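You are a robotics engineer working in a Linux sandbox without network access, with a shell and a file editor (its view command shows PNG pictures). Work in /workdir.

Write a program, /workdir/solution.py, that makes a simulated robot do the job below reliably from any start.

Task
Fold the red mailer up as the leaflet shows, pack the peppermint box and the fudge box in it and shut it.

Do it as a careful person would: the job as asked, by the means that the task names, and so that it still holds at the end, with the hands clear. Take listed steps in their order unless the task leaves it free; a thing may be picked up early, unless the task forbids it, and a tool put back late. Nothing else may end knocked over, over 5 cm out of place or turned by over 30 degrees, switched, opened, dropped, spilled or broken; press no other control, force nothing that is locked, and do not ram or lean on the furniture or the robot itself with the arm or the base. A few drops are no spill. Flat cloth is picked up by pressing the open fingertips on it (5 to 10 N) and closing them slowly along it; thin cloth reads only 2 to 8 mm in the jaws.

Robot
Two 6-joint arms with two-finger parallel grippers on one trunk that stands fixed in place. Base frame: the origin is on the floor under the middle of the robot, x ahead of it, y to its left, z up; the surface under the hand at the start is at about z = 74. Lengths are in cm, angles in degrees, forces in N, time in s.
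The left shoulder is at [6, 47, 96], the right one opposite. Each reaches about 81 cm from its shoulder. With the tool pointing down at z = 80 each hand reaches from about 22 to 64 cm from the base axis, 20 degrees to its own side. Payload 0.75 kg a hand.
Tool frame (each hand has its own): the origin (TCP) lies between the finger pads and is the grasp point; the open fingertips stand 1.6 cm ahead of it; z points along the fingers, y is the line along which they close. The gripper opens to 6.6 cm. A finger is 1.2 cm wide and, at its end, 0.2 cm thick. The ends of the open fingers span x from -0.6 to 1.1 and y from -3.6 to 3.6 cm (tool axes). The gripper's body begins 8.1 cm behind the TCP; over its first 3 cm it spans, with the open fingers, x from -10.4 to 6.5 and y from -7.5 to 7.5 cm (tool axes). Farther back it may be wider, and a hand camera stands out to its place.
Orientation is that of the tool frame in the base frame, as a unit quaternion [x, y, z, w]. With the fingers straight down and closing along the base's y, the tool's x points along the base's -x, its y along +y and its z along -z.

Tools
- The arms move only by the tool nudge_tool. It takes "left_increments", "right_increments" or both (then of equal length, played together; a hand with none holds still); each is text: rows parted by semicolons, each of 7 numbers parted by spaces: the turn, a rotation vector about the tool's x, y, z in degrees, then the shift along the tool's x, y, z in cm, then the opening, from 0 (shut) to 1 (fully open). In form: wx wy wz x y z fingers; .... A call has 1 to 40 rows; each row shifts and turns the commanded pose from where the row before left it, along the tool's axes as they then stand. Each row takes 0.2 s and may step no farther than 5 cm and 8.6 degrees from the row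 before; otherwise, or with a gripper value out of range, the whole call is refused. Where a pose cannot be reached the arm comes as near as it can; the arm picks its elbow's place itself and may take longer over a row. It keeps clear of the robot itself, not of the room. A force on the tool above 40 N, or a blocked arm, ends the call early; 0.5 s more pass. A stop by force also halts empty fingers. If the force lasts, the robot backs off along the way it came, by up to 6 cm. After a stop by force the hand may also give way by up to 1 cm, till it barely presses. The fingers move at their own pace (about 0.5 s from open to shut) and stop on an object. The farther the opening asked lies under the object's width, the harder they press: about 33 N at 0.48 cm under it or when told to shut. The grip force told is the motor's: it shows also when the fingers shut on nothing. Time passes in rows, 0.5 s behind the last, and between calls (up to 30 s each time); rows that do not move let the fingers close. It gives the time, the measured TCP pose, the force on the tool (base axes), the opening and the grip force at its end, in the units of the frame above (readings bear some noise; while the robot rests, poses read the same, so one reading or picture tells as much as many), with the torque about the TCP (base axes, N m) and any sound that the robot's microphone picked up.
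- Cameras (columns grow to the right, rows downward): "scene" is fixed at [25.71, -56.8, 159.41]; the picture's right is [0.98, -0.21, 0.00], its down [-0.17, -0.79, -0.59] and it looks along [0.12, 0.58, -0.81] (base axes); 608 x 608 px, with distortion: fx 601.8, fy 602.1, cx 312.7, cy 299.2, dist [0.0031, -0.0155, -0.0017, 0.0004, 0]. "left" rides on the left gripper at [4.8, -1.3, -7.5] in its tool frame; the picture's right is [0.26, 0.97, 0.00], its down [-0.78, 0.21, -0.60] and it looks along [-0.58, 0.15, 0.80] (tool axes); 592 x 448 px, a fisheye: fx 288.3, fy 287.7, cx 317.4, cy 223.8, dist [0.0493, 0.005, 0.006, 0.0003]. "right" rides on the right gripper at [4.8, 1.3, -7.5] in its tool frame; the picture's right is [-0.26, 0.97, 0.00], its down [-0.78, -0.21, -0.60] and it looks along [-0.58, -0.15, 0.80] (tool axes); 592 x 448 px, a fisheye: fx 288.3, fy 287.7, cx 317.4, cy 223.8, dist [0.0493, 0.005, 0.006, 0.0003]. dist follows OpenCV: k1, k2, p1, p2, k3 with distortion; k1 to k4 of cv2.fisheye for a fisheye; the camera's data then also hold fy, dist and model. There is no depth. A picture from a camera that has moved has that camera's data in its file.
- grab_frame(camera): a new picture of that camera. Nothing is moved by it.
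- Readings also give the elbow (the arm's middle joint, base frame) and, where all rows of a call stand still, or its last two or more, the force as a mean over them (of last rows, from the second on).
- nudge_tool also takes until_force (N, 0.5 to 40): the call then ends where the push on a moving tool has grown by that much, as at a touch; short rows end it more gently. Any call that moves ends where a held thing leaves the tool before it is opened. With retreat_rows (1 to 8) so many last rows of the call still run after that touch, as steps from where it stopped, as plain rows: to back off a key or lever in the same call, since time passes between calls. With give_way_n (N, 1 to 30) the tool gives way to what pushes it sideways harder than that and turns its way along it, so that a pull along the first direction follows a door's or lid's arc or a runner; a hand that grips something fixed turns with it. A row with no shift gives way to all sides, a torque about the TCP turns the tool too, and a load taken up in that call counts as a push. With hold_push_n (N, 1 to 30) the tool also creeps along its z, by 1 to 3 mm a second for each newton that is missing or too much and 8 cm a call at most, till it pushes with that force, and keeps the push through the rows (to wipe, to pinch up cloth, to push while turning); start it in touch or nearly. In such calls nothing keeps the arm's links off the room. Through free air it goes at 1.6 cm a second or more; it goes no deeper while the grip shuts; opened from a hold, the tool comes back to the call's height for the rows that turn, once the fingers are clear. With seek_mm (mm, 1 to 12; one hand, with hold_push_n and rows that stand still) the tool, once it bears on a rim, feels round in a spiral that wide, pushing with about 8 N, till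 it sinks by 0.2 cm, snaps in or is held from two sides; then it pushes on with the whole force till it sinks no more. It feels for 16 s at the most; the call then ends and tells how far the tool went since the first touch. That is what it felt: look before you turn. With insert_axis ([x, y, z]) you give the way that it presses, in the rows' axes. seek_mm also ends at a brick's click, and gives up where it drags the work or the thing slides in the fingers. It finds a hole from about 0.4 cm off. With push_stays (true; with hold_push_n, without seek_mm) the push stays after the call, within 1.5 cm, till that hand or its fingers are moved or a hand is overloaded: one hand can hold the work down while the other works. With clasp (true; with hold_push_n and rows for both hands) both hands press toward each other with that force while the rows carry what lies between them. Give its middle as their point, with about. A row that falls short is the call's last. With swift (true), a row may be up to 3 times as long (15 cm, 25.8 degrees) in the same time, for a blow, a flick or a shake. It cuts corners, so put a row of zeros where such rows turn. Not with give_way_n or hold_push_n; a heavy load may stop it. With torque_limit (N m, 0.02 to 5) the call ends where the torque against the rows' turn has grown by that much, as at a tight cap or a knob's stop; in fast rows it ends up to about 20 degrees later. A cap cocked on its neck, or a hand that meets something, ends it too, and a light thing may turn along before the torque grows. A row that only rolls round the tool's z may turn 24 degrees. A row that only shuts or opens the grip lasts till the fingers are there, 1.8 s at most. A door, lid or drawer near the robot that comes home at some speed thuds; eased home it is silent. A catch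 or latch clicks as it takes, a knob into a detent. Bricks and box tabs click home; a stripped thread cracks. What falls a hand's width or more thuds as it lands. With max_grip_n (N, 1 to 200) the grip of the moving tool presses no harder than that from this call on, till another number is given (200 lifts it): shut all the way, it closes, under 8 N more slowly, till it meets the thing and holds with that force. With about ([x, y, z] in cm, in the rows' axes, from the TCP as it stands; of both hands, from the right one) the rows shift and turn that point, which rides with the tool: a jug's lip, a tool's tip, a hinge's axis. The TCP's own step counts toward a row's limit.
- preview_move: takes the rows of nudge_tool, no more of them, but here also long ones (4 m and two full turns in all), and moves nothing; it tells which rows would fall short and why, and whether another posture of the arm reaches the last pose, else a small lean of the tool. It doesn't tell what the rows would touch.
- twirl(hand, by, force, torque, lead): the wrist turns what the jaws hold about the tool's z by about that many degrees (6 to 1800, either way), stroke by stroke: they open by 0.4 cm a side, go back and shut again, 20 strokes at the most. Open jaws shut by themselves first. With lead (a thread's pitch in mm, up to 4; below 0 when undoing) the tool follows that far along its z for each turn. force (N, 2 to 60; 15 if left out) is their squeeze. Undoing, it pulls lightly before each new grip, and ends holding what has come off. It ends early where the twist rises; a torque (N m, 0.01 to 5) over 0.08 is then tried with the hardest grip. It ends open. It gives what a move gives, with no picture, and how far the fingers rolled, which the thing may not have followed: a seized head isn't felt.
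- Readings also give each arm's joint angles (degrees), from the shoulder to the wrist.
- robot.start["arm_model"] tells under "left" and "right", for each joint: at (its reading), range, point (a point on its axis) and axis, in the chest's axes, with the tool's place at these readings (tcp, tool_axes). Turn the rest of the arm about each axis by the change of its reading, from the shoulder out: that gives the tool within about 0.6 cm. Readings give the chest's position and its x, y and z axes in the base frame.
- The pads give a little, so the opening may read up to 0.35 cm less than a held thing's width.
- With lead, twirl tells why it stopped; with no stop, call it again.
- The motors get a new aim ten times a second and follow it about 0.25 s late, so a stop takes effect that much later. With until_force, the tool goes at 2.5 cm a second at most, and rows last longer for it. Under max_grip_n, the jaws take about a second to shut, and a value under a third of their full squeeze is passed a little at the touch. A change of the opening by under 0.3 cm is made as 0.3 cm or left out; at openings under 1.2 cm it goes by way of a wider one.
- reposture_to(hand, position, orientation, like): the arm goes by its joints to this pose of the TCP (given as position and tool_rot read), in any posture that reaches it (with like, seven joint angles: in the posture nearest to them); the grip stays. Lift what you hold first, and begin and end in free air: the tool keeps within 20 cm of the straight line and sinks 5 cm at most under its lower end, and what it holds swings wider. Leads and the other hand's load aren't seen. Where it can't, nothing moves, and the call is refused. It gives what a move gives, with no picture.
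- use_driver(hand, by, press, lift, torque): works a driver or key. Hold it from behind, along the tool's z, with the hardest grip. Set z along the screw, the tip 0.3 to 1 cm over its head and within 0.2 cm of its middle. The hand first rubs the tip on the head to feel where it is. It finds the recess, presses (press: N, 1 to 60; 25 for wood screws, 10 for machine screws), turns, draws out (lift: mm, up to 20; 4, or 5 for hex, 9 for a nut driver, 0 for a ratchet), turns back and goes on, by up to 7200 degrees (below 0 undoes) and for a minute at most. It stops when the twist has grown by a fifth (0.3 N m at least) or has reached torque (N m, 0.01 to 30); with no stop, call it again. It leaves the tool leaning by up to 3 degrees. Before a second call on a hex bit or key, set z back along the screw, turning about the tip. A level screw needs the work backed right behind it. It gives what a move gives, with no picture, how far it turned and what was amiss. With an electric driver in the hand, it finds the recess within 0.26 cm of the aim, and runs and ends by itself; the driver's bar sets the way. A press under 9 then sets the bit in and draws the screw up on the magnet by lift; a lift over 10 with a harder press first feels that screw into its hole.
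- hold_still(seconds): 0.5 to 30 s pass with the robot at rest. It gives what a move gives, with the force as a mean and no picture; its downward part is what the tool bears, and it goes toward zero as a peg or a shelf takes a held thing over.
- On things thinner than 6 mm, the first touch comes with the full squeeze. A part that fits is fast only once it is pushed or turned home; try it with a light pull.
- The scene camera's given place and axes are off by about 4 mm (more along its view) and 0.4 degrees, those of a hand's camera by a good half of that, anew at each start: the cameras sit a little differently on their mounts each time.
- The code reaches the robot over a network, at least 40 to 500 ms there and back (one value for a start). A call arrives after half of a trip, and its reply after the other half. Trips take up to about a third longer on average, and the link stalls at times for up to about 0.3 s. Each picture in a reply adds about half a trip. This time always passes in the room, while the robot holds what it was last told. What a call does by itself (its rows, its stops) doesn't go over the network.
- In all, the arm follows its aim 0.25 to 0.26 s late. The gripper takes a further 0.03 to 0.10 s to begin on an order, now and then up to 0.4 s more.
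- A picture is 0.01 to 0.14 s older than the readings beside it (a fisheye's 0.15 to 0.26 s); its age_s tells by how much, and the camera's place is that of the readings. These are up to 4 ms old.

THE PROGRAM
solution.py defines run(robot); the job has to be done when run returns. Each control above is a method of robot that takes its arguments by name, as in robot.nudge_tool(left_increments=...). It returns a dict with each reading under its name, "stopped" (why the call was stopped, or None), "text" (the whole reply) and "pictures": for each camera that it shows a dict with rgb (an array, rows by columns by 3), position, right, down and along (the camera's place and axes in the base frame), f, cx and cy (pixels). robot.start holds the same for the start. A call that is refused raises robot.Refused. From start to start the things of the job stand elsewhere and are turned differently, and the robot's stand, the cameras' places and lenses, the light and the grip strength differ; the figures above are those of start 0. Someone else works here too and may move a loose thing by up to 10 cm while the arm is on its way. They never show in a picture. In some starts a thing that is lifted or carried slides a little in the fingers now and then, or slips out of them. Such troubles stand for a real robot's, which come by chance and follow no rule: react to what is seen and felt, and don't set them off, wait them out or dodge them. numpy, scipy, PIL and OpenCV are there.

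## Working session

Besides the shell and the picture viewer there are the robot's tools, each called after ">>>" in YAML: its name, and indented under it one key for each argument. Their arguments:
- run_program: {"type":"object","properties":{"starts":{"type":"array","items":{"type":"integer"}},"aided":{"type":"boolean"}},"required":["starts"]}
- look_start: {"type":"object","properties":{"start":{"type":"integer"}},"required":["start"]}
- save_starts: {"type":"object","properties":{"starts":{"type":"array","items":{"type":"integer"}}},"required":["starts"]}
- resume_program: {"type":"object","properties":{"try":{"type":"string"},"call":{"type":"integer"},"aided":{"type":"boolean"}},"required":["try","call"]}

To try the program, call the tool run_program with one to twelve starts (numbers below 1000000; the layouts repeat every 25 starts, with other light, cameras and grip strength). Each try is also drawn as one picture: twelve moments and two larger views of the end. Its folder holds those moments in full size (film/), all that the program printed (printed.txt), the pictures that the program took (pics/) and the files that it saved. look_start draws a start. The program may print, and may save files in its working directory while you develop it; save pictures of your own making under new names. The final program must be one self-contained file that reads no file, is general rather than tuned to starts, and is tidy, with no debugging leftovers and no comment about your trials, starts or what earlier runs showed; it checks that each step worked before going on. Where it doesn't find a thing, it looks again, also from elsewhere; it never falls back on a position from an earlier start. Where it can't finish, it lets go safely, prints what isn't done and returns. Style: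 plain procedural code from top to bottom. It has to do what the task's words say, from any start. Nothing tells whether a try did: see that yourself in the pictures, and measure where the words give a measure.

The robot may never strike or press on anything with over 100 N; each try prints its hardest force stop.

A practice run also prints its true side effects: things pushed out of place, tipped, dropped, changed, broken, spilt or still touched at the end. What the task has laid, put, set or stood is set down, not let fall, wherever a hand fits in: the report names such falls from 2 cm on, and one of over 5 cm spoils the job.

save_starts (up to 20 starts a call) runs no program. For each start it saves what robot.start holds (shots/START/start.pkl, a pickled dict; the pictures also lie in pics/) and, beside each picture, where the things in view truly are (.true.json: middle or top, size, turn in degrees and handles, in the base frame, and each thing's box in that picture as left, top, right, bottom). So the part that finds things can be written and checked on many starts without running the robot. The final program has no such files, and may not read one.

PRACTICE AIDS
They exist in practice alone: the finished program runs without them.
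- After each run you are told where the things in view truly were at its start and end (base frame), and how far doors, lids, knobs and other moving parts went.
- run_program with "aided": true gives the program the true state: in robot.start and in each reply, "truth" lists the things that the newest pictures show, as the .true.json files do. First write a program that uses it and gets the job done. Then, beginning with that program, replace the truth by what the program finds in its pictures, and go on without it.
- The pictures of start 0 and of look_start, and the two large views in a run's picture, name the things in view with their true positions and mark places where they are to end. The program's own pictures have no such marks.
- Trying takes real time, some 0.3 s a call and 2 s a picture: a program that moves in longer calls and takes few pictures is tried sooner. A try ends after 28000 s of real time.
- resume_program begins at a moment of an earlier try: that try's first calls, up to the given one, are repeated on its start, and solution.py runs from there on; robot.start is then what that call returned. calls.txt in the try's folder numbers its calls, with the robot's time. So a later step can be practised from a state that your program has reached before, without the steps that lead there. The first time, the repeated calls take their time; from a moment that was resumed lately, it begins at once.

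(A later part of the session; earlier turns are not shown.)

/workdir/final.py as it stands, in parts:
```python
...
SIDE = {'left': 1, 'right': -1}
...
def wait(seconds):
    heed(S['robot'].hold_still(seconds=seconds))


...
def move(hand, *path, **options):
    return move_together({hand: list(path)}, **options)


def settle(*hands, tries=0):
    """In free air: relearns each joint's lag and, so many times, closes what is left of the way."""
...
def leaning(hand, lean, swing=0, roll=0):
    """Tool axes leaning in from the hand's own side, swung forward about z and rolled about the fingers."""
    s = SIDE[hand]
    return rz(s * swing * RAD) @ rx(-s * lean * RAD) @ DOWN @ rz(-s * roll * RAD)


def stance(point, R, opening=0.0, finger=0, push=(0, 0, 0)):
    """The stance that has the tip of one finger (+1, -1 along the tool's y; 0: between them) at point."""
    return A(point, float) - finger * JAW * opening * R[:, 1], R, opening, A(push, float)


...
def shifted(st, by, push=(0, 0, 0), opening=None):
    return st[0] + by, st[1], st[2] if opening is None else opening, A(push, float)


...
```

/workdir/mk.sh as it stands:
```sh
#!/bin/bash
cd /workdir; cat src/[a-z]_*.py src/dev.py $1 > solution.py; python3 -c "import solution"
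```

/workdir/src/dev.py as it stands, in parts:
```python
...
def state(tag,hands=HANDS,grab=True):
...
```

```bash
cd /workdir; cp final.py final_067.py; grep -n "def square_walls" -A45 src_062/f_fold.py; cat src/e_hold.py; cat src/g_shut.py
```

```text
295:def square_walls(hand):
296-    """While the other hand clamps the first side wall: pushes the front wall upright, then takes the back ear again."""
297-    s, R = SIDE[hand], leaning(hand, 25, 0, 90)
298-    back_off(hand, 7)
299-    S['fold'].update({'front': 83, 'back': 83})
300-    move(**{hand: stance((-8.5, s * 8, 14), R, 1, -s)})
301-    check(hand, 'front', 'back')
302-    before = stance((-8, s * 3.5, 4.5), R, 0.75, -s)
303-    move(**{hand: before})
304-    move(step=0.3, **{hand: shifted(before, [2.1, 0, 0])})
305-    look('scene', hand); state('front pushed')
306-    move(**{hand: [before, shifted(before, [0, s * 3, 7])]})
307-    S['fold']['front'] = 90
308-    right_back_wall(hand)
309-
310-
311-def seat_side(hand):
312-    """Strokes the inner wall down so that its tabs enter the slots, then presses on the wall's top till they click."""
313-    S['clicks'] = 0
314-    grip = shifted(where(hand), 0)
315-    for squeeze, push in ((10, 12), (10, 18), (10, 24), (7, 24)):
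316-        move(step=0.05, squeeze=squeeze, **{hand: pressing(hand, -push * UP)})
317-        wait(0.5)
318-        look('scene'); state('pushed %d g%.0f' % (S['clicks'], S['reading'][hand + '_grip_force']))
319-        if S['clicks'] or where(hand)[0][2] < grip[0][2] - 0.45:
320-            break
321-    move(**{hand: pressing(hand, 0 * UP)})
322-    top = A([0.3, where(hand)[0][1] - SIDE[hand] * 0.1, 6.75])
323-    move(squeeze=200, **{hand: shifted(aimed(hand), 0, opening=0.5)})
324-    move(step=1, **{hand: stance(top + 2 * UP, grip[1], 0.5)})
325-    look('scene'); state('released')
326-    move(**{hand: stance(top + 2 * UP, grip[1], 0.04)})
327-    settle(hand, tries=2)
328-    move(step=0.15, **{hand: stance(top - 0.1 * UP, grip[1], 0.04)})
329-    for push in (10, 19):
330-        move(step=0.05, **{hand: pressing(hand, -push * UP)})
331-        look('scene'); state('pressed %d' % S['clicks'])
332-    lift_off(hand)
333-    S['fold'].update({hand + ' top': 88, hand + ' inner': 92})
334-    if not S['clicks']:
335-        raise Trouble('the %s side wall did not lock' % hand)
# ---------------------------------------------------------------- holding and shifting the mailer
def set_grip(hand, opening, squeeze=200):
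    return move(hand, shifted(aimed(hand), 0, opening=opening), squeeze=squeeze)


def pinches(hand, layers):
    """Whether one layer of card, or a double one, is between the shut fingers."""
    return 0.08 < width(hand) < 0.45 if layers == 1 else 0.5 < width(hand) < 1.1


def pinch(hand, grip, layers, opening=0.8):
    """Comes at a grip along the fingers and shuts them; tells whether the card is in them."""
    move(hand, drawn_back(grip, 4, opening), drawn_back(grip, 0, opening), step=1.2)
    settle(hand, tries=1)
    move(hand, grip, squeeze=200)
    state('pinched')
    return pinches(hand, layers)


def back_off(hand, by, opening=0.8):
    set_grip(hand, opening)
    move(hand, drawn_back(aimed(hand), by), step=1.2)


def withdraw(*hands):
    """Lets go and leaves the mailer, wherever a step broke off."""
    for hand in hands:
        tried(back_off, hand, 6, 0.7)
        here = aimed(hand)
        tried(move, hand, shifted(here, [0, SIDE[hand] * 2, max(14 - here[0][2], 0)], opening=1))


def stand_by(*hands):
    """Raises the hands and takes them to their own sides."""
    move_together({hand: [shifted(aimed(hand), max(16 - aimed(hand)[0][2], 0) * UP, opening=1),
                          from_base((28, SIDE[hand] * 35, 20), DOWN, 1)] for hand in hands}, step=3.5, squeeze=200)


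def press_down(stances, force):
    """Sets shut fingertips down on their points from above and keeps them pressed there."""
    for height, step in ((1.2, 2.5), (0.45, 0.3), (-0.1, 0.1)):
        move_together({hand: [shifted(st, height * UP)] for hand, st in stances.items()}, step=step)
    move_together({hand: [pressing(hand, force)] for hand in stances}, step=0.05)


def set_down(hand, force):
    """Lowers what is held until the table bears it."""
    for _ in range(3):
        move(hand, pressing(hand, force), step=0.1)


def lift_off(*hands, by=3):
    move_together({hand: [shifted(where(hand), 0), shifted(where(hand), UP)] for hand in hands}, step=0.5)
    move_together({hand: [shifted(aimed(hand), (by - 1) * UP)] for hand in hands})


def hold_down(hand, u, v, lean):
    st = stance([u, v, CARD + 0.1], leaning(hand, lean, 0, 90))
    move(hand, shifted(st, 8 * UP))
    press_down({hand: st}, 8)


def carried(st, place):
    """A stance as it will be when the mailer has been taken to a place (x, y, angle)."""
    R = S['axes'].T @ rz(place[2])
    return S['axes'].T @ (A([*place[:2], S['origin'][2]]) - S['origin']) + R @ st[0], R @ st[1], st[2], R @ st[3]


def drag(goal):
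    """Slides the flat mailer toward a place under two fingertips."""
    u, v = (8.5, 12.3) if S['fold']['left back ear'] + S['fold']['right back ear'] < 10 else (2, 12.5)
    press_down({hand: stance([u, SIDE[hand] * v, CARD + 0.05], S['axes'].T @ leaning(hand, 25)) for hand in HANDS}, 7)
    places = np.linspace(mailer_place(), goal, 6)[1:]
    move_together({hand: [(carried(aimed(hand), place)[0], *aimed(hand)[1:]) for place in places] for hand in HANDS},
                  step=0.8)
    lift_off(*HANDS)
    place_mailer(*goal)


def is_at(place, slack):
    return np.all(np.abs(mailer_place() - place) < slack * A([0.8, 1.2, 2.5 * RAD]))


def drag_to(place, slack):
    for attempt in range(6):
        if is_at(place, slack + attempt / 3):
            return
        if not tried(drag, place):
            withdraw(*HANDS)
        locate(HANDS, OVER_BLANK)
    raise Trouble('the mailer does not slide')


def wall_grip(hand, u, z, lean, opening=0.0):
    """The stance that pinches a double side wall, leaning back and with its bulky side away from the lid."""
    return stance([u, SIDE[hand] * EAR, z], ry(-lean * RAD) @ leaning(hand, 0, 0, 180), opening)


def take_wall(hand, u=-1.2, z=4, lean=34):
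    grip = wall_grip(hand, u, z, lean)
    for attempt in range(3):
        move(hand, drawn_back(grip, 7, 0.6))
        if tried(pinch, hand, grip, 2, 0.6):
            return
        withdraw(hand)
        locate([hand], OVER_CORNER)
    raise Trouble('the %s side wall cannot be taken' % hand)


def carry_to(hand, place):
    """Takes the mailer, held by a wall, to another place just above the table; tells whether it is still held."""
    path = [carried(shifted(aimed(hand), 0.4 * UP), key) for key in np.linspace(mailer_place(), place, 6)]
    move(hand, *path, shifted(path[-1], -0.4 * UP), step=0.7)
    place_mailer(*place)
    return pinches(hand, 2)


def fetch(hand, viewpoint, place, slack):
    """Makes sure that the folded mailer stands at a place, and leaves the hand at a viewpoint."""
    for attempt in range(4):
        locate([hand], viewpoint, ('lid',))
        if is_at(place, slack + attempt / 2):
            return
        take_wall(hand)
        tried(carry_to, hand, place)
        back_off(hand, 8)
    raise Trouble('the mailer cannot be brought within reach')


# ---------------------------------------------------------------- the flap and the wings
# The flap is left short of square, so that its spring holds it against the front wall and keeps the lid down.
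FLAP_BENT = 68


def push_front_wall(hand):
    """Pushes the front wall upright, so that it will bear on the flap."""
    s = SIDE[hand]
    before = stance((-8, s * 3.5, 4.5), leaning(hand, 25, 0, 90), 0.75, -s)
    move(hand, shifted(before, [-0.5, s * 4, 8]), before)
    settle(hand, tries=1)
    move(hand, shifted(before, [2.1, 0, 0]), step=0.3)
    state('front pushed')
    move(hand, before, shifted(before, [0, s * 4, 8]))
    S['fold']['front'] = 90


def flap_grip(hand, angle):
    """The stance that pinches the tuck flap from the side."""
    s = SIDE[hand]
    R = tool((-np.sin(25 * RAD), -s * np.cos(25 * RAD), 0), (0, 0, s))
    return riding('flap', stance((26, s * 6.4, CARD / 2), R), flap=angle, lid=0)


def overfold_flap(hand):
    start = S['fold']['flap']
    if not pinch(hand, flap_grip(hand, start), 1):
        return False
    move(hand, *[flap_grip(hand, angle) for angle in np.linspace(start, 125, 22)[1:]], step=0.5)
    state('turned')
    wait(15)
    held = pinches(hand, 1)
    move(hand, *[flap_grip(hand, angle) for angle in np.linspace(125, FLAP_BENT, 9)[1:]], step=0.5)
    return held


def fold_flap(hand):
    """While the other hand holds the mailer: squares the front wall, and bends the flap till it stays bent."""
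    take_wall(other(hand))
    push_front_wall(hand)
    move(hand, stance((-2, SIDE[hand] * 20, 20), leaning(hand, 40), 1))
    for attempt in range(4):
        move(hand, drawn_back(flap_grip(hand, S['fold']['flap']), 9, 1))
        check(hand, ('lid', 'flap'), angles_of('flap', 0, 20, 35, 50, FLAP_BENT))
        if S['fold']['lid'] + S['fold']['flap'] > FLAP_BENT - 11:
            return
        if tried(overfold_flap, hand):
            S['fold']['flap'] = FLAP_BENT
        back_off(hand, 8, 0.6)
    raise Trouble('the flap does not fold')


def on_lid(hand, v):
    return on_panel('lid', (17.4, SIDE[hand] * v, CARD / 2))


def wing_sweep(hand):
    lid = on_lid(hand, 0)
    return [stance(lid + [u, SIDE[hand] * v, 0], leaning(hand, 58, 0, 90), 0.9, SIDE[hand])
            for u, v in ((2.9, 12.8), (0.2, 12.8), (-2.5, 12.2), (-4, 10), (-4.1, 7.5), (-3.2, 5.6))]


def hold_lid(hand):
    grip = stance(on_lid(hand, 6.8), leaning(hand, 58, 0, 90))
    for attempt in range(3):
        move(hand, shifted(drawn_back(grip, 13, 1), [-3, 0, 0]), drawn_back(grip, 11, 0.8))
        if tried(pinch, hand, grip, 1):
            return
        note('RETRY lid')
        back_off(hand, 11)
        locate([hand], BESIDE, ('lid', 'flap'))
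    raise Trouble('the lid cannot be taken')


def clamp_wing(hand):
    s, path = SIDE[hand], wing_sweep(hand)
    for attempt in range(3):
        move(hand, shifted(path[2], [0, s * 9, 4]), shifted(path[0], [0, s * 6, 3]))
        settle(hand)
        if tried(sweep_and_clamp, hand, path, on_lid(hand, 5.2) - [0.25, 0, 0]):
            return
        note('RETRY wing')
        back_off(hand, 10)
    raise Trouble('the %s wing does not fold' % hand)


def leave_wing(hand):
    move(hand, *wing_sweep(hand)[:2:-1], step=0.6)
    move(hand, shifted(aimed(hand), [0, SIDE[hand] * 8, 4]))
    S['fold'][hand + ' wing'] = 100


def fold_wings(hand):
    """Each wing is folded while the other hand steadies the lid."""
    helper = other(hand)
    back_off(helper, 8)
    move(helper, shifted(aimed(helper), [0, SIDE[helper] * 8, 2]))
    hold_lid(helper)
    clamp_wing(hand)
    back_off(helper, 10, 0.9)
    clamp_wing(helper)
    leave_wing(hand)
    leave_wing(helper)


# ---------------------------------------------------------------- shutting
SHUTTING_PLACE = A([37.6, 0, 0])


def ridge_grip(hand, lid, flap=112, gap=3.5, press=0):
    """The stance with the front fingertip on the flap and the rear one behind the lid, either side of their crease."""
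    R = ry(-max(lid - 25, -15) * RAD) @ leaning(hand, 25, 0, -90)
    point = on_panel('flap', (26.2, SIDE[hand] * 1.5, -0.1), lid=lid, flap=flap)
    return stance(point, R, gap / (2 * JAW), -SIDE[hand], -press * UP)


def tuck_in(hand):
    """Squeezes lid and flap together at their crease, swings the flap in behind the front wall and lets it go."""
    s, lid = SIDE[hand], max(S['fold']['lid'], 0)
    first = ridge_grip(hand, lid, S['fold']['flap'], 5.6)
    move(hand, shifted(first, [-4, s * 3, 6]), shifted(first, 3 * UP))
    move(hand, first, ridge_grip(hand, lid + 2, 95, 5), ridge_grip(hand, lid + 6, 105, 4.4, 2), step=0.5)
    move(hand, ridge_grip(hand, lid + 10, 110, 3.9, 3), step=0.3)
    swing = [shifted(ridge_grip(hand, angle), 0, -4 * UP, 0) for angle in np.linspace(lid + 10, 69, 17)]
    move(hand, swing[0], squeeze=10)
    state('squeezed')
    if not (1.8 < width(hand) < 4.2 and move(hand, *swing[1:], step=0.4)):
        return False
    state('swung')
    point, R = where(hand)[:2]
    rear = point + s * width(hand) / 2 * R[:, 1]
    S['arm'][hand]['opening'] = width(hand) / (2 * JAW)

    def rear_finger(z, lean, opening, push):
        return stance([*rear[:2], z], ry(-lean * RAD) @ leaning(hand, 25, 0, -90), opening, s, -push * UP)
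    move(hand, *[rear_finger(rear[2], *key, 2) for key in ((34, 0.58), (22, 0.7), (10, 0.8))], step=0.3, squeeze=200)
    state('opened')
    move(hand, rear_finger(6.7, 10, 0.8, 2), rear_finger(6.5, 10, 0.8, 8), step=0.2)
    state('pressed')
    wait(30)
    lift_off(hand, by=8)


def press_lid(hand):
    """Presses a nearly shut lid home."""
    st = stance((-3.5, 0, 6.6), leaning(hand, 20))
    move(hand, shifted(st, 7 * UP))
    move(hand, shifted(st, 2.5 * UP))
    move(hand, st, step=0.25)
    move(hand, pressing(hand, 10), step=0.05)
    wait(30)
    lift_off(hand, by=8)


def shut(hand):
    """Tucks the flap in and presses the lid down, until the lid is seen to stay shut."""
    S['fold'].update(front=90, back=90)
    fetch(hand, BESIDE, SHUTTING_PLACE, 1)
    ajar = [{'lid': lid, 'flap': FLAP_BENT if lid < 60 else 90} for lid in (*range(0, 60, 6), *range(63, 91, 3))]
    for attempt in range(6):
        locate(HANDS, BESIDE, ('lid',), ajar)
        state('lid seen %.0f' % S['fold']['lid'])
        if S['fold']['lid'] > 87:
            return
        if not tried(tuck_in if S['fold']['lid'] < 58 else press_lid, hand):
            withdraw(hand)
        move(hand, viewing(hand, -4, 18, 18, 30))
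    raise Trouble('the lid does not stay shut')
```

```bash
cd /workdir && cat src/a_kin.py | sed -n 1,100p; cat src/b_move.py
```

```text
"""Folds the red mailer as its leaflet shows, packs the peppermint box and the fudge box in it and shuts it.

Lengths are in cm and forces in N. Crease angles and the leans of a hand are in degrees, other angles in radians.
The dict S holds what is known of the robot, the mailer and the sweets.
"""
import cv2
import numpy as np
from scipy.ndimage import map_coordinates
from scipy.spatial.transform import Rotation as Rot

A = np.array
RAD = np.pi / 180
UP = A([0., 0, 1])
HANDS = ('left', 'right')
SIDE = {'left': 1, 'right': -1}
S = {}


class Trouble(Exception):
    """A step could not be done."""


def tried(step, *args):
    """Runs a step; False if the step says so or runs into trouble."""
    try:
        return step(*args) is not False
    except Trouble as trouble:
        print('Hindered: %s.' % trouble)
        note('RETRY', step.__name__, trouble)
        return False


def other(hand):
    return HANDS[1 - HANDS.index(hand)]


# ---------------------------------------------------------------- arm geometry
UPPER, FORE, WRIST, BEND = 30.594, 30.0, 19.95, np.arctan2(6, 30)
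TIP, JAW = 1.6, 3.3


def unit(v):
    return A(v, float) / np.linalg.norm(v)


def rx(a):
    return A([[1, 0, 0], [0, np.cos(a), -np.sin(a)], [0, np.sin(a), np.cos(a)]])


def ry(a):
    return A([[np.cos(a), 0, np.sin(a)], [0, 1, 0], [-np.sin(a), 0, np.cos(a)]])


def rz(a):
    return A([[np.cos(a), -np.sin(a), 0], [np.sin(a), np.cos(a), 0], [0, 0, 1]])


def turn_of(R):
    return Rot.from_matrix(R).as_rotvec()


def turned(w):
    return Rot.from_rotvec(w).as_matrix()


def chain(hand, q):
    """TCP, tool axes, and a point and the axis of each joint."""
    s, shoulder = SIDE[hand], S['shoulder'][hand]
    R1 = rz(-s * q[0])
    elbow = shoulder + UPPER * (R1 @ ry(q[1] + BEND))[:, 2]
    R3 = R1 @ ry(q[1] + q[2])
    wrist = elbow + FORE * R3[:, 2]
    R4 = R3 @ rz(-s * q[3])
    R = R4 @ ry(q[4]) @ rz(-s * q[5])
    points = A([shoulder, shoulder, elbow, wrist, wrist, wrist])
    axes = A([[0, 0, -s], R1[:, 1], R1[:, 1], -s * R3[:, 2], R4[:, 1], -s * R[:, 2]])
    return wrist + WRIST * R[:, 2], R, points, axes


def jacobian(hand, q, point):
    points, axes = chain(hand, q)[2:]
    return np.vstack([np.cross(axes, point - points).T, axes.T])


def joints_for(hand, p, R):
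    """Joint angles for a TCP pose, elbow up and wrist bent forward."""
    s = SIDE[hand]
    w = p - WRIST * R[:, 2] - S['shoulder'][hand]
    d = np.linalg.norm(w)
    if d > UPPER + FORE - 0.2:
        raise Trouble('a place is out of reach of the %s hand' % hand)
    swing, slope = np.arctan2(w[1], w[0]), np.arctan2(np.hypot(w[0], w[1]), w[2])
    upper = slope - np.arccos((UPPER ** 2 + d * d - FORE ** 2) / (2 * UPPER * d))
    fore = slope + np.arccos((FORE ** 2 + d * d - UPPER ** 2) / (2 * FORE * d))
    W = (rz(swing) @ ry(fore)).T @ R
    return A([-s * swing, upper - BEND, fore - upper + BEND, -s * np.arctan2(W[1, 2], W[0, 2]),
              np.arccos(np.clip(W[2, 2], -1, 1)), -s * np.arctan2(W[2, 1], -W[2, 0])])


# ---------------------------------------------------------------- moving
# A stance is (point between the fingertips, tool axes, opening, push) in the mailer's frame:
# origin under the middle of its floor, u toward the lid, v to the left, z up.
STIFFNESS = A([280, 430, 700, 90, 180, 50]) / RAD
LOWEST, HIGHEST = A([-170, -100, 5, -170, 7, -170]) * RAD, A([170, 68, 172, 170, 122, 170]) * RAD
LAG_UP = A([0.2, 0.7, 0.5, 0.2, 0.25, 0.2]) * RAD
LAG_DOWN = A([-0.2, -1.15, -0.55, -0.3, -0.28, -0.15]) * RAD
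DOWN = np.diag([-1., 1, -1])


def read_pose(hand):
    r = S['reading']
    return A(r[hand + '_position'], float), Rot.from_quat(r[hand + '_tool_rot']).as_matrix()


def read_joints(hand):
    return joints_for(hand, *read_pose(hand))


def width(hand):
    return S['reading'][hand + '_width']


def set_up(robot):
    start = robot.start
    S.update(robot=robot, reading=dict(start), origin=A([0., 0, 74]), axes=np.eye(3), shoulder={}, arm={},
             scene_shift=np.zeros(6), fold=dict.fromkeys(PANELS, 0), sweets={}, clicks=0)
    for hand in HANDS:
        S['shoulder'][hand] = A(start['arm_model'][hand]['point'][1]) + np.round(start['chest position'], 1)
        S['arm'][hand] = dict(offset=np.zeros(6), mount=np.zeros(6), up=LAG_UP.copy(), down=LAG_DOWN.copy(),
                              opening=1.0)
    take_readings_as_aim()


def take_readings_as_aim():
    for hand in HANDS:
        S['arm'][hand].update(sent=read_pose(hand), aim=read_joints(hand), driven=read_joints(hand), way=np.zeros(6),
                              push=np.zeros(3))


def stance_of(hand, q):
    arm = S['arm'][hand]
    p, R = chain(hand, q + arm['offset'])[:2]
    return S['axes'].T @ (p + TIP * R[:, 2] - S['origin']), S['axes'].T @ R, arm['opening'], arm['push']


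def where(hand):
    return stance_of(hand, read_joints(hand))


def aimed(hand):
    return stance_of(hand, S['arm'][hand]['aim'])


def motor_angles(hand, p, R):
    R = S['axes'] @ R
    q = joints_for(hand, S['origin'] + S['axes'] @ p - TIP * R[:, 2], R) - S['arm'][hand]['offset']
    if np.any(q < LOWEST) or np.any(q > HIGHEST):
        note('posture', np.round(q / RAD))
        raise Trouble('the %s arm cannot take the posture needed' % hand)
    return q


def row_to(hand, q, opening, push):
    """The row that takes the joints to q, led by their friction and by the wanted push."""
    arm = S['arm'][hand]
    p, R = chain(hand, q)[:2]
    bend = jacobian(hand, q, p + TIP * R[:, 2])[:3].T @ (S['axes'] @ push) / STIFFNESS
    arm['way'] = np.clip(arm['way'] + (q + bend - arm['driven']) / (0.06 * RAD), -1, 1)
    lead = arm['down'] + (arm['up'] - arm['down']) * (arm['way'] + 1) / 2
    p, R = chain(hand, q + lead + bend)[:2]
    p0, R0 = arm['sent']
    w, d = turn_of(R0.T @ R), R0.T @ (p - p0)
    w, d = w / max(1, np.linalg.norm(w) / (8.4 * RAD)), d / max(1, np.linalg.norm(d) / 4.9)
    arm.update(sent=(p0 + R0 @ d, R0 @ turned(w)), aim=q, driven=q + bend, opening=opening, push=push)
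    return ' '.join('%.4f' % x for x in (*w / RAD, *d, np.clip(opening, 0, 1)))


def heed(reply):
    """Keeps a reply's readings and counts the clicks heard."""
    S['reading'].update(reply)
    S['clicks'] += (reply.get('heard') or '').count('click')
    note_heard(reply)
    return reply


def wait(seconds):
    heed(S['robot'].hold_still(seconds=seconds))


def send(rows, **options):
    """Plays rows. False if the arm fell short or a held thing left it; being blocked is trouble."""
    for first in range(0, max(map(len, rows.values())), 40):
        increments = {hand + '_increments': ';'.join(rows[hand][first:first + 40]) for hand in rows}
        reply = heed(S['robot'].nudge_tool(**increments, **options))
        note_call(reply, rows)
        if reply['stopped'] or 'out of reach' in reply['text']:
            take_readings_as_aim()
            if reply['stopped'] and 'left the tool' not in reply['stopped']:
                raise Trouble('an arm was blocked')
            return False
    return True


def between(hand, a, b, t):
    """Joint angles part of the way from a to b: the wrist turns evenly while the fingertips go straight."""
    point = (1 - t) * stance_of(hand, a)[0] + t * stance_of(hand, b)[0]
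    q = a + t * (b - a)
    for _ in range(3):
        tip = stance_of(hand, q)[0]
        q[:3] += np.linalg.solve(jacobian(hand, q, S['origin'] + S['axes'] @ tip)[:3, :3], S['axes'] @ (point - tip))
    return q


def move_together(paths, step=2.5, squeeze=None):
    """Takes each hand through its list of stances, all of one length, by at most step cm a row."""
    angles = {hand: [S['arm'][hand]['aim']] + [motor_angles(hand, *st[:2]) for st in paths[hand]] for hand in paths}
    paths = {hand: [aimed(hand)] + paths[hand] for hand in paths}
    rows = {hand: [] for hand in paths}
    for leg in range(max(map(len, paths.values())) - 1):
        n = int(np.ceil(max(max(np.linalg.norm(paths[hand][leg + 1][0] - paths[hand][leg][0]) / step, 0.5,
                                np.linalg.norm(angles[hand][leg + 1] - angles[hand][leg]) / (5.5 * RAD))
                            for hand in paths) - 1e-6))
        for hand in paths:
            a, b = paths[hand][leg:leg + 2]
            for t in np.arange(1, n + 1) / n:
                q = between(hand, *angles[hand][leg:leg + 2], t)
                rows[hand].append(row_to(hand, q, a[2] + t * (b[2] - a[2]), a[3] + t * (b[3] - a[3])))
    return send(rows, **({} if squeeze is None else {'max_grip_n': squeeze}))


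def move(hand, *path, **options):
    return move_together({hand: list(path)}, **options)


def settle(*hands, tries=0):
    """In free air: relearns each joint's lag and, so many times, closes what is left of the way."""
    for attempt in range(tries + 1):
        rows = {}
        for hand in hands:
            arm, q = S['arm'][hand], read_joints(hand)
            miss = arm['aim'] - q
            lag = joints_for(hand, *arm['sent']) - q
            clipped = (lag < LAG_DOWN - 1.2 * RAD) | (lag > LAG_UP + 1.2 * RAD)
            if clipped.any():
                lag = np.where(clipped, np.clip(lag, arm['down'], arm['up']), lag)
                arm['sent'] = chain(hand, q + lag)[:2]
            for key, sign in (('up', 1), ('down', -1)):
                arm[key] = arm[key] + (sign * arm['way'] > 0.99) * 0.8 * np.clip(lag - arm[key], -0.01, 0.01)
            if np.linalg.norm(where(hand)[0] - aimed(hand)[0]) > 0.08 and attempt < tries:
                arm['way'] = np.where(np.abs(miss) > 0.04 * RAD, np.sign(miss), arm['way'] * 0.9)
                rows[hand] = [row_to(hand, arm['aim'], arm['opening'], arm['push'])]
        if not rows:
            return
        send(rows)


# ---------------------------------------------------------------- stances
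def tool(z, y):
    """Tool axes with the fingers along z, closing as nearly along y as can be."""
    z = unit(z)
    y = unit(A(y) - z * (A(y) @ z))
    return np.stack([np.cross(y, z), y, z], 1)


def leaning(hand, lean, swing=0, roll=0):
    """Tool axes leaning in from the hand's own side, swung forward about z and rolled about the fingers."""
    s = SIDE[hand]
    return rz(s * swing * RAD) @ rx(-s * lean * RAD) @ DOWN @ rz(-s * roll * RAD)


def stance(point, R, opening=0.0, finger=0, push=(0, 0, 0)):
    """The stance that has the tip of one finger (+1, -1 along the tool's y; 0: between them) at point."""
    return A(point, float) - finger * JAW * opening * R[:, 1], R, opening, A(push, float)


def from_base(point, R, opening):
    """The stance for a point given by the base's x and y and the height over the table."""
    return stance(S['axes'].T @ (A(point) - [*S['origin'][:2], 0]), S['axes'].T @ R, opening)


def shifted(st, by, push=(0, 0, 0), opening=None):
    return st[0] + by, st[1], st[2] if opening is None else opening, A(push, float)


def drawn_back(st, by, opening=None):
    return shifted(st, -by * st[1][:, 2], opening=opening)


def pivoted(st, pivot, R):
    return pivot + R @ (st[0] - pivot), R @ st[1], st[2], st[3]


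def pressing(hand, force):
    """The stance that stays where the hand is and presses down."""
    return (*where(hand)[:3], -force * UP)
```

```bash
cd /workdir && cat > exp.py <<'EOF'
def fold_side(hand):
    s = SIDE[hand]
    state('begin')
    wait(20); state('waited')
    before = stance((-8, s * 3.5, 4.5), leaning(hand, 25, 0, 90), 0.75, -s)
    move(hand, shifted(before, [-0.5, s * 4, 8]), before)
    settle(hand, tries=1)
    for d, t in ((1.9, 1), (2.2, 1), (2.5, 1), (2.9, 1), (2.9, 20), (3.5, 1)):
        move(hand, shifted(before, [d, 0, 0]), step=0.3)
        wait(t)
        state('pushed %.1f' % d)
        move(hand, before, step=0.3)
        wait(2)
        state('released')
    wait(30); state('waited')
STEPS = STEPS[:7] + (('x', fold_side, 'right'),)
STOP='side1'
EOF
./mk.sh exp.py; grep -n "FLOOR\b.*=\|EAR\b.*=" src/c_see.py | head; sed -n 1,60p src/c_see.py
```

```text
3:FLOOR, EAR, SIDE_WALL, WING = 5.65, 9.49, 9.82, 8.7
# ---------------------------------------------------------------- the mailer's shape
CARD = 0.3
FLOOR, EAR, SIDE_WALL, WING = 5.65, 9.49, 9.82, 8.7


def both_halves(points):
    return points + [(u, -v) for u, v in points[::-1]]


def panel_table():
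    """For each panel of the flat blank: its parent, a point of its crease, its outward direction, its outline."""
    table = {'floor': (None, (FLOOR, 0), (-1, 0), both_halves([(-FLOOR, SIDE_WALL), (FLOOR, SIDE_WALL)])),
             'front': ('floor', (-FLOOR, 0), (-1, 0), both_halves([(-11.97, 9.7), (-FLOOR, 9.7)])),
             'back': ('floor', (FLOOR, 0), (1, 0), both_halves([(FLOOR, 9.7), (11.96, 9.7)])),
             'lid': ('back', (11.96, 0), (1, 0), both_halves([(11.96, 8.9), (23, 8.9)])),
             'flap': ('lid', (23, 0), (1, 0),
                      both_halves([(23, 8.36), (26.75, 8.35), (27.56, 7.99), (28.48, 7.18), (28.8, 6.37)]))}
    ear = [(5.95, EAR), (5.95, 14.4), (6.3, 14.87), (10.17, 14.87), (11.57, 12.45), (11.76, 9.81), (11.76, EAR)]
    wing = [(12.1, WING), (12.34, 9.82), (12.95, 11), (13.94, 12.2), (16.82, 14.25), (20.44, 14.23), (22.41, WING)]
    for hand, s in SIDE.items():
        for name, parent, crease, outline in (
                ('front ear', 'front', EAR, [(-u, v) for u, v in ear]), ('back ear', 'back', EAR, ear),
                ('wing', 'lid', WING, wing),
                ('outer', 'floor', SIDE_WALL, [(-5.84, SIDE_WALL), (-5.81, 16.13), (5.81, 16.13), (5.84, SIDE_WALL)]),
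                ('top', hand + ' outer', 16.13, [(-5.42, 16.13), (-5.4, 16.8), (5.4, 16.8), (5.42, 16.13)]),
                ('inner', hand + ' top', 16.8, [(-5.38, 16.8), (-5.12, 23.07), (5.12, 23.07), (5.38, 16.8)])):
            table[hand + ' ' + name] = parent, (0, s * crease), (0, s), [(u, s * v) for u, v in outline]
    return table


def rim_of(outline):
    """Points round a panel's two faces, and the rim's direction at each."""
    points, ways = [], []
    for a, b in zip(A(outline), np.roll(outline, -1, 0)):
        n = int(np.linalg.norm(b - a) / 0.5) + 1
        points += [a + (b - a) * i / n for i in range(n)]
        ways += [unit(b - a) * (0 < i < n and n > 2) for i in range(n)]
    return (A([[*p, z] for z in (0, CARD) for p in points]), A([[*w, 0] for z in (0, CARD) for w in ways]))


PANELS = panel_table()
RIMS = {name: rim_of(PANELS[name][3]) for name in PANELS}


def panel_frames(fold):
    """Turn and shift of each panel from its place in the flat blank, for crease angles in degrees."""
    frames = {None: (np.eye(3), np.zeros(3))}
    for name, (parent, crease, outward, _) in PANELS.items():
        R0, t0 = frames[parent]
        R, pivot = turned(A([outward[1], -outward[0], 0]) * fold.get(name, 0) * RAD), A([*crease, CARD / 2])
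        frames[name] = R0 @ R, t0 + R0 @ (pivot - R @ pivot)
    return frames


def on_panel(name, point, **changed):
    """Where a point of the flat blank is, with the creases as known or as changed."""
    R, t = panel_frames({**S['fold'], **changed})[name]
    return R @ A(point, float) + t
```

>>> resume_program:
  try: "066_start6"
  call: 240
  aided: true

```text
start 6: the program ran to its end; ended at 565 s after 14 calls; force stops 1, the hardest at 40 N; side effects: none; picture: runs/068_start6/film.png
truly, at the start (base frame, cm): red mailer middle [36.2, 6.0, 74.1], turned -99.0 degrees; peppermint box middle [55.4, 28.0, 74.8], turned 163.0 degrees; red mailer inside top [36.6, 6.0, 74.3], turned -99.0 degrees; fudge box middle [46.2, -30.6, 74.9], turned 29.0 degrees; red mailer front wall middle [27.5, 7.5, 74.1], turned to 0.0 degrees (shut 90.0, open 0.0); red mailer left front ear middle [29.6, 19.3, 74.1], turned to -0.0 degrees (shut 90.0, open 0.0); red mailer left outer wall middle [38.3, 18.9, 74.1], turned to -0.0 degrees (shut 90.0, open 0.0); red mailer left wall top middle [38.9, 22.3, 74.1], turned to 0.0 degrees (shut 90.0, open 0.0); red mailer left back ear middle [46.7, 16.4, 74.1], turned to 0.0 degrees (shut 90.0, open 0.0); red mailer back wall middle [44.9, 4.6, 74.1], turned to -0.0 degrees (shut 90.0, open 0.0); red mailer left inner wall middle [39.5, 25.7, 74.1], turned to 0.0 degrees (shut 90.0, open 0.0); red mailer right inner wall middle [32.9, -13.6, 74.1], turned to 0.0 degrees (shut 90.0, open 0.0); red mailer right wall top middle [33.5, -10.2, 74.1], turned to 0.0 degrees (shut 90.0, open 0.0); red mailer right front ear middle [25.6, -4.4, 74.1], turned to -0.0 degrees (shut 90.0, open 0.0); red mailer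 right outer wall middle [34.0, -6.8, 74.1], turned to -0.0 degrees (shut 90.0, open 0.0); red mailer right back ear middle [42.7, -7.2, 74.1], turned to 0.0 degrees (shut 90.0, open 0.0)
truly, at the end (base frame, cm): red mailer middle [35.7, 1.8, 74.1], turned -77.0 degrees; peppermint box middle [55.4, 28.0, 74.8], turned 163.0 degrees; red mailer inside top [36.1, 1.9, 74.3], turned -77.0 degrees; fudge box middle [48.9, -41.8, 74.9], turned 80.0 degrees; red mailer left inner wall middle [31.3, 21.3, 74.2], turned to -0.0 degrees (shut 90.0, open 0.0); red mailer left wall top middle [32.1, 17.9, 74.2], turned to 0.0 degrees (shut 90.0, open 0.0); red mailer left front ear middle [26.7, 12.1, 77.1], turned to -6.2 degrees (shut 90.0, open 0.0); red mailer right inner wall middle [40.0, -17.6, 74.2], turned to 0.0 degrees (shut 90.0, open 0.0); red mailer left outer wall middle [32.8, 14.5, 74.2], turned to 0.3 degrees (shut 90.0, open 0.0); red mailer left lid wing middle [47.5, 15.8, 81.9], turned to 0.7 degrees (shut 90.0, open 0.0); red mailer left back ear middle [39.8, 12.4, 78.0], turned to 92.5 degrees (shut 90.0, open 0.0); red mailer right wall top middle [39.3, -14.2, 74.2], turned to 0.0 degrees (shut 90.0, open 0.0); red mailer right front ear middle [33.9, -7.7, 77.6], turned to 103.5 degrees (shut 90.0, open 0.0); red mailer right outer wall middle [38.5, -10.8, 74.2], turned to 0.4 degrees (shut 90.0, open 0.0); red mailer right back ear middle [43.9, -6.1, 78.0], turned to 89.1 degrees (shut 90.0, open 0.0); red mailer front wall middle [29.6, 0.5, 77.2], turned to 78.6 degrees (shut 90.0, open 0.0)
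truly, parts that move: red mailer front wall turns from 90 (shut) to 0 (open) degrees: 0 at the start, 0 to 143.9 on the way, 78.6 at the end; red mailer left front ear turns from 90 (shut) to 0 (open) degrees: -0 at the start, -17.1 to 0.3 on the way, -6.2 at the end; red mailer left outer wall turns from 90 (shut) to 0 (open) degrees: -0 at the start, -0 to 0.9 on the way, 0.3 at the end; red mailer left wall top turns from 90 (shut) to 0 (open) degrees: 0 at the start, 0 to 0.1 on the way, 0 at the end; red mailer left back ear turns from 90 (shut) to 0 (open) degrees: 0 at the start, 0 to 172 on the way, 92.5 at the end; red mailer back wall turns from 90 (shut) to 0 (open) degrees: -0 at the start, -0 to 86.7 on the way, 41 at the end; red mailer left inner wall turns from 90 (shut) to 0 (open) degrees: 0 at the start, 0 to 0 on the way, -0 at the end; red mailer right inner wall turns from 90 (shut) to 0 (open) degrees: 0 at the start, 0 to 0 on the way, 0 at the end
```

```bash
cd /workdir && cut -c1-200 runs/068_start6/log.txt; cat runs/068_start6/calls.txt | tail -16 | cut -c1-250; ls runs/068_start6/pics | tail
```

```text
from 066_start6/ck_524.4.pkl 0.06
begin M(-0.3,-0.1,0.3,y-0,t2) B=87 F=81 lbe=92 lfe=-6 rfe=104 |l 3.4,9.4,3.7 e0.4,-0.2,0.8 f13 w0.19 |r -4.8,-15.4,12.9 e-0.5,-0.2,-0.1 f10 w6.38 
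waited M(-0.3,-0.1,0.3,y-0,t1) B=87 F=80 lbe=92 lfe=-6 rfe=104 |l 3.4,9.4,3.6 e0.4,-0.2,0.8 f11 w0.19 |r -4.8,-15.5,13.2 e-0.5,-0.3,0.2 f6 w6.38 
ODD 246 {'stops so far': '1, the hardest at 40 N', 'stopped in row 3 (right hand)': 'the force on the tool passed its limit at 40 N (the readings are from after the stop); the commanded pose is now th
TROUBLE side1 an arm was blocked
at trouble M(-0.1,-0.1,0.3,y1,t2) B=87 F=80 lbe=92 lfe=-6 rbe=89 rfe=104 |l 3.4,9.5,3.7 e0.0,0.0,0.0 f7 w0.19 |r -10.1,-3.2,5.6 e0.0,0.0,0.0 f7 
ODD 248 {'stops so far': '1, the hardest at 40 N'}
ODD 249 {'stops so far': '1, the hardest at 40 N'}
ODD 250 {'stops so far': '1, the hardest at 40 N'}
ODD 251 {'stops so far': '1, the hardest at 40 N'}
ODD 252 {'stops so far': '1, the hardest at 40 N'}
ODD 253 {'stops so far': '1, the hardest at 40 N'}
ODD 254 {'stops so far': '1, the hardest at 40 N'}
239 523.1 s grab_frame
240 524.4 s hold_still
241 524.6 s grab_frame
242 545.5 s hold_still
243 545.7 s grab_frame
244 548.6 s nudge_tool
245 549.6 s nudge_tool
246 550.7 s nudge_tool
247 551.0 s grab_frame
248 552.5 s nudge_tool
249 554.3 s nudge_tool
250 555.6 s nudge_tool
251 556.5 s nudge_tool
252 558.4 s nudge_tool
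253 559.5 s nudge_tool
254 564.7 s nudge_tool
283_scene.json
283_scene.png
285_scene.json
285_scene.png
289_scene.json
289_scene.png
```

```bash
cd /workdir && ls runs/068_start6/pics runs/068_start6/film | head -40; cat runs/068_start6/calls_log.txt | cut -c1-200 | head; sed -n 1,60p off.py
```

```text
runs/068_start6/film:
00_0s.png
01_24s.png
02_50s.png
03_72s.png
04_103s.png
05_130s.png
06_174s.png
07_225s.png
08_295s.png
09_372s.png
10_499s.png
11_565s.png

runs/068_start6/pics:
283_scene.json
283_scene.png
285_scene.json
285_scene.png
289_scene.json
289_scene.png
244 549 {'r': 10} [-0.   1.4  0.2  0.2 -0.2 -0.4] [ 0.3  2.6 -0.7  1.1 -0.3 -1.1] 
245 550 {'r': 1} [ 0.   1.5  0.3  0.  -0.3 -0.5] [ 0.3  1.9 -0.4  1.  -0.  -1. ] 
246 551 {'r': 7} [ 0.   1.5  0.2  0.  -0.4 -0.6] [-2.   3.5 -3.  -0.2  1.1 -2. ] {'stops so far': '1, the hardest at 40 N', 'stopped in row 3 (right hand)': 'the force on the tool passed its limit at 
248 552 {'l': 1} [-0.1 -0.1 -0.4 -0.1  0.2  0.3] [-0.   0.  -0.   0.1  0.4 -0.1] {'stops so far': '1, the hardest at 40 N'}
249 554 {'l': 5} [ 0.1 -1.6  0.2  0.6  0.4 -0.6] [-0.   0.  -0.   0.   0.4  0.1] {'stops so far': '1, the hardest at 40 N'}
250 556 {'l': 3} [-0.1 -1.2  0.1  0.3  0.7 -0.2] [-0.   0.  -0.   0.   0.4  0.1] {'stops so far': '1, the hardest at 40 N'}
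251 556 {'r': 1} [-0.1 -1.1 -0.   0.3  0.6 -0.3] [0.  0.1 0.1 0.  0.3 0.1] {'stops so far': '1, the hardest at 40 N'}
252 558 {'r': 5} [-0.  -1.  -0.1  0.3  0.7 -0.3] [-0.2 -1.3  0.1  0.1  0.5  0. ] {'stops so far': '1, the hardest at 40 N'}
253 560 {'r': 2} [-0.  -1.1 -0.   0.2  0.5 -0.2] [-0.4 -1.1 -0.1 -0.   1.1 -0. ] {'stops so far': '1, the hardest at 40 N'}
254 565 {'l': 22, 'r': 22} [ 0.  -0.9  0.4 -0.5  0.3  0.5] [ 0.3 -0.4 -0.5 -1.1  1.2  0.2] {'stops so far': '1, the hardest at 40 N'}
import pickle,glob,json
from solution import *
import solution
def load(path):
    d=pickle.load(open(glob.glob(path)[0],'rb')); S.clear(); S.update(d['S']); vs=[]
    for v in d['views']:
        S['reading']=d['S']['reading']; w=prepared(v,'scene'); w.update(name=v['name'],q=v['q']); vs.append(w)
    return vs
def true_place(n):
    T={t['name']:t for t in json.load(open(f'/workdir/shots/{n}/pics/000_scene.true.json'))['things']}
    c=A(T['red mailer']['centre'][:2]); P=[];Q=[]
    inv={v:k for k,v in MY.items()}
    for k,t in T.items():
        if 'handles' in t and 'flap' not in k:
            nm=inv[SH[k]]; s=SIDE[nm.split()[0]]
            Q.append((0,s*22.23) if 'inner' in nm else (18.63,s*13.3) if 'wing' in nm else (8.28 if 'back' in nm else -8.28,s*13.94)); P.append(t['handles'][0][:2])
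    P=A(P)-c;Q=A(Q); a=np.arctan2((Q[:,0]*P[:,1]-Q[:,1]*P[:,0]).sum(),(P*Q).sum())
    return A([*c,a])

# ---- gripper clearance checker (tool axes, origin at the mid tip)
def _box(x0,x1,y0,y1,d0,d1,h=0.7):
    g=np.stack(np.meshgrid(*[np.linspace(a,b,int(abs(b-a)/h)+2) for a,b in((x0,x1),(y0,y1),(-d0,-d1))]),-1).reshape(-1,3)
    return g
def grip_points(o):
    P=[];N=[]
    for f in(1,-1):
        for d in np.arange(0,9.7,0.25):
            w=min(0.5+0.315*d,2.85);t=min(0.2+0.4*d,2.4)
            for x in np.linspace(-w,w,int(2*w/0.3)+2):
                for y in np.linspace(0,t,int(t/0.3)+2): P.append((x,f*(JAW*o+y),-d));N.append('f%+d'%f)
    for n,b in(('rail',(-3,3,-7.5,7.5,9.7,12.7)),('body',(-3,3,-4,4,12.7,22)),('cam',(3,6.5,-3,3,9,12.5)),('big',(-10.4,-3,-2.5,2.5,10,15))):
        g=_box(*b);P+=list(g);N+=[n]*len(g)
    return A(P),A(N)
_GP={}
def clear(hand,st,lim=0.8,**changed):
    o=round(st[2],2)
    if o not in _GP:_GP[o]=grip_points(o)
    L,N=_GP[o];P=L@st[1].T+st[0];out=[]
    fr=panel_frames({**S['fold'],**changed})
    for name in PANELS:
        R,t=fr[name];Q=(P-t)@R;dz=np.abs(Q[:,2]-.15)-.15;i=np.flatnonzero(dz<lim)
        if not len(i):continue
        poly=A(PANELS[name][3]);a=poly;b=np.roll(poly,-1,0);e=b-a;q=Q[i,:2][:,None]-a
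        tt=np.clip((q*e).sum(-1)/(e*e).sum(-1),0,1);de=np.linalg.norm(q-tt[...,None]*e,axis=-1).min(1)
        cr=e[:,0]*q[...,1]-e[:,1]*q[...,0];ins=(cr>=0).all(1)|(cr<=0).all(1)
        d=np.where(ins,dz[i],np.hypot(de,np.maximum(dz[i],0)))
        if d.min()<lim:
            j=i[d<max(d.min(),0)+0.03];k=j[np.argmin(L[j,2])]
            out.append('%s %.1f(%s d%.1f)'%(MY.get(name,name),d.min(),N[k],-L[k,2]))
    k=P[:,2].argmin()
    if P[k,2]<lim:out.append('table %.1f(%s d%.1f)'%(P[k,2],N[k],-L[k,2]))
    B=P@S['axes'].T+S['origin'];m=np.maximum(B[:,0]-17,B[:,2]-83)
    if m.min()<2:out.append('platform %.1f(%s)'%(m.min(),N[m.argmin()]))
    try:
        R=S['axes']@st[1];q=np.round(joints_for(hand,S['origin']+S['axes']@st[0]-TIP*R[:,2],R)/RAD).astype(int)
        bad=np.any(q*RAD<LOWEST)or np.any(q*RAD>HIGHEST)
        out.append('q'+str(q.tolist())+(' BAD' if bad else ''))
    except Trouble: out.append('UNREACHABLE')
    return '; '.join(out)
def pts(st):
```

View /workdir/runs/068_start6/pics/289_scene.png

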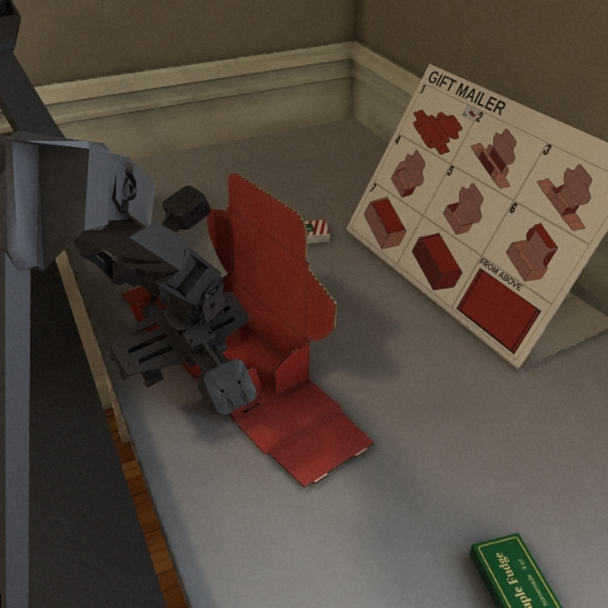

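```bash
cd /workdir && sed -n 60,100p off.py; cat fake.py | head -60
```

```text
def pts(st):
    o=round(st[2],2)
    if o not in _GP:_GP[o]=grip_points(o)
    return _GP[o][0][::5]@st[1].T+st[0]
def apart(a,b):
    from scipy.spatial import cKDTree
    return cKDTree(pts(a)).query(pts(b))[0].min()
def margin(hand,st,skip=1.5,body=2.3,fold=None,stride=3):
    """least clearance of all but the tip; also joint check"""
    o=round(st[2],2)
    if o not in _GP:_GP[o]=grip_points(o)
    L,N=_GP[o];L=L[::stride];L=L[L[:,2]<-skip];P=L@st[1].T+st[0]
    best=min((P[:,2]-np.where(L[:,2]<-8.9,body,0)).min(),3)
    B=P@S['axes'].T+S['origin'];best=min(best,np.maximum(B[:,0]-17,B[:,2]-83).min()-1)
    fr=panel_frames({**S['fold'],**(fold or {})})
    for name in PANELS:
        R,t=fr[name];Q=(P-t)@R;dz=np.abs(Q[:,2]-.15)-.15;i=np.flatnonzero(dz<best)
        if not len(i):continue
        poly=A(PANELS[name][3]);a=poly;b=np.roll(poly,-1,0);e=b-a;q=Q[i,:2][:,None]-a
        tt=np.clip((q*e).sum(-1)/(e*e).sum(-1),0,1);de=np.linalg.norm(q-tt[...,None]*e,axis=-1).min(1)
        cr=e[:,0]*q[...,1]-e[:,1]*q[...,0];ins=(cr>=0).all(1)|(cr<=0).all(1)
        best=min(best,np.where(ins,dz[i],np.hypot(de,np.maximum(dz[i],0))).min())
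    return best
def joints(hand,st):
    try:
        R=S['axes']@st[1];q=joints_for(hand,S['origin']+S['axes']@st[0]-TIP*R[:,2],R)
    except Trouble: return None
    if np.any(q<LOWEST+.1)or np.any(q>HIGHEST-.05) or q[4]<15*RAD: return None
    return np.round(q/RAD).astype(int)
"""kinematic dry run of the steps: python errors, joint limits, platform clearance"""
import sys,os; os.makedirs('/tmp/fk',exist_ok=True)
from off import *
import solution as M
os.chdir('/tmp/fk'); open('log.txt','w')
class Fake:
    Refused=KeyError
    def __init__(s,n):
        s.start=pickle.load(open(f'/workdir/shots/{n}/start.pkl','rb')); s.n=0; s.t=0; s.w={h:6.6 for h in HANDS}
        s.pose={h:(A(s.start[h+'_position'],float),Rot.from_quat(s.start[h+'_tool_rot']).as_matrix()) for h in HANDS}; s.worst={}
    def rep(s):
        r=dict(stopped=None,text='',clock=s.t)
        for h in HANDS:
            p,R=chain(h,S['arm'][h]['aim'])[:2]
            r.update({h+'_position':p,h+'_tool_rot':Rot.from_matrix(R).as_quat(),h+'_width':s.w[h],h+'_wrist_force':[0,0,0],h+'_grip_force':0})
        return r
    def nudge_tool(s,**k):
        for h in HANDS:
            if h+'_increments' in k:
                rows=k[h+'_increments'].split(';'); s.w[h]=float(rows[-1].split()[-1])*6.6; n=len(rows)
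        s.t+=0.2*n+0.8; return s.rep()
    def hold_still(s,seconds): s.t+=seconds; return s.rep()
    def grab_frame(s,camera): return s.rep()
_row=M.row_to; LOG=[]
def row_to(hand,q,opening,push):
    st=stance_of(hand,q); st=(st[0],st[1],round(opening,1),push); o=aimed(other(hand)); LOG.append((hand,q.copy(),st,dict(S['fold']),mailer_place(),(o[0],o[1],round(o[2],1)),sys._getframe(2).f_code.co_name if sys._getframe(2).f_code.co_name!='move' else sys._getframe(3).f_code.co_name))
    return _row(hand,q,opening,push)
M.row_to=row_to
M.look=lambda *n:[]; M.pinches=lambda h,l:True
def refit(views,creases,choices):
    for c in choices:
        k=next(iter(c[0]))
        if 'outer' in k: S['fold'].update(side_creases(k.split()[0],SEQ.pop(0))); S['clicks']=2*(S['fold'][k]==90)
        elif k.endswith('back ear'): S['fold'][k]=100
        elif k=='lid': S['fold']['lid']=LID.pop(0)
    return True
M.refit=refit; M.scan=lambda v,c:S['fold'].update(floor=43,back=43)
SEQ=[]; LID=[]
def platform(st,place):
    L=grip_points(st[2])[0][::7] if st[2] not in GP else GP[st[2]]; GP[st[2]]=L
    B=(L@st[1].T+st[0])@rz(place[2]).T+[*place[:2],74]; return np.maximum(B[:,0]-17,B[:,2]-83).min()
GP={}
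def report(name):
    out=''
    for h in HANDS:
        L=[l for l in LOG if l[0]==h]
        if not L: continue
        Q=A([l[1] for l in L])/RAD; jump=np.abs(np.diff(Q,axis=0)).max() if len(Q)>1 else 0
        out+=f" {h[0]}: lo{np.round(Q.min(0)).astype(int)[[1,3,4,5]]} hi{np.round(Q.max(0)).astype(int)[[1,3,4,5]]} jump{jump:.0f} plat{min(platform(l[2],l[4]) for l in L):.1f}"
    ap=min([(apart(l[2],l[5]),l[6]) for l in LOG[::4]] or [(0,'')]); print('%-7s t=%4.0f'%(name,S['robot'].t),out,'apart %.1f %s'%ap)
    if name in sys.argv:
        seen={}; keepf=S['fold']
        for l in LOG[::2]:
            S['fold']=l[3]; m=margin(l[0],l[2],skip=4,body=0)
            if m<seen.get((l[0],l[6]),(0.8,))[0]: seen[l[0],l[6]]=(m,np.round(l[2][0],1),clear(l[0],l[2]))
        S['fold']=keepf
        for k,v in seen.items(): print('    ',k,'%.1f'%v[0],*v[1:])
    LOG.clear()
if __name__=='__main__':
    set_up(Fake(3)); place_mailer(*true_place(3)); S['sweets']={'peppermint box':A([49,42,1.6]),'fudge box':A([49,-42,1.6])}
```

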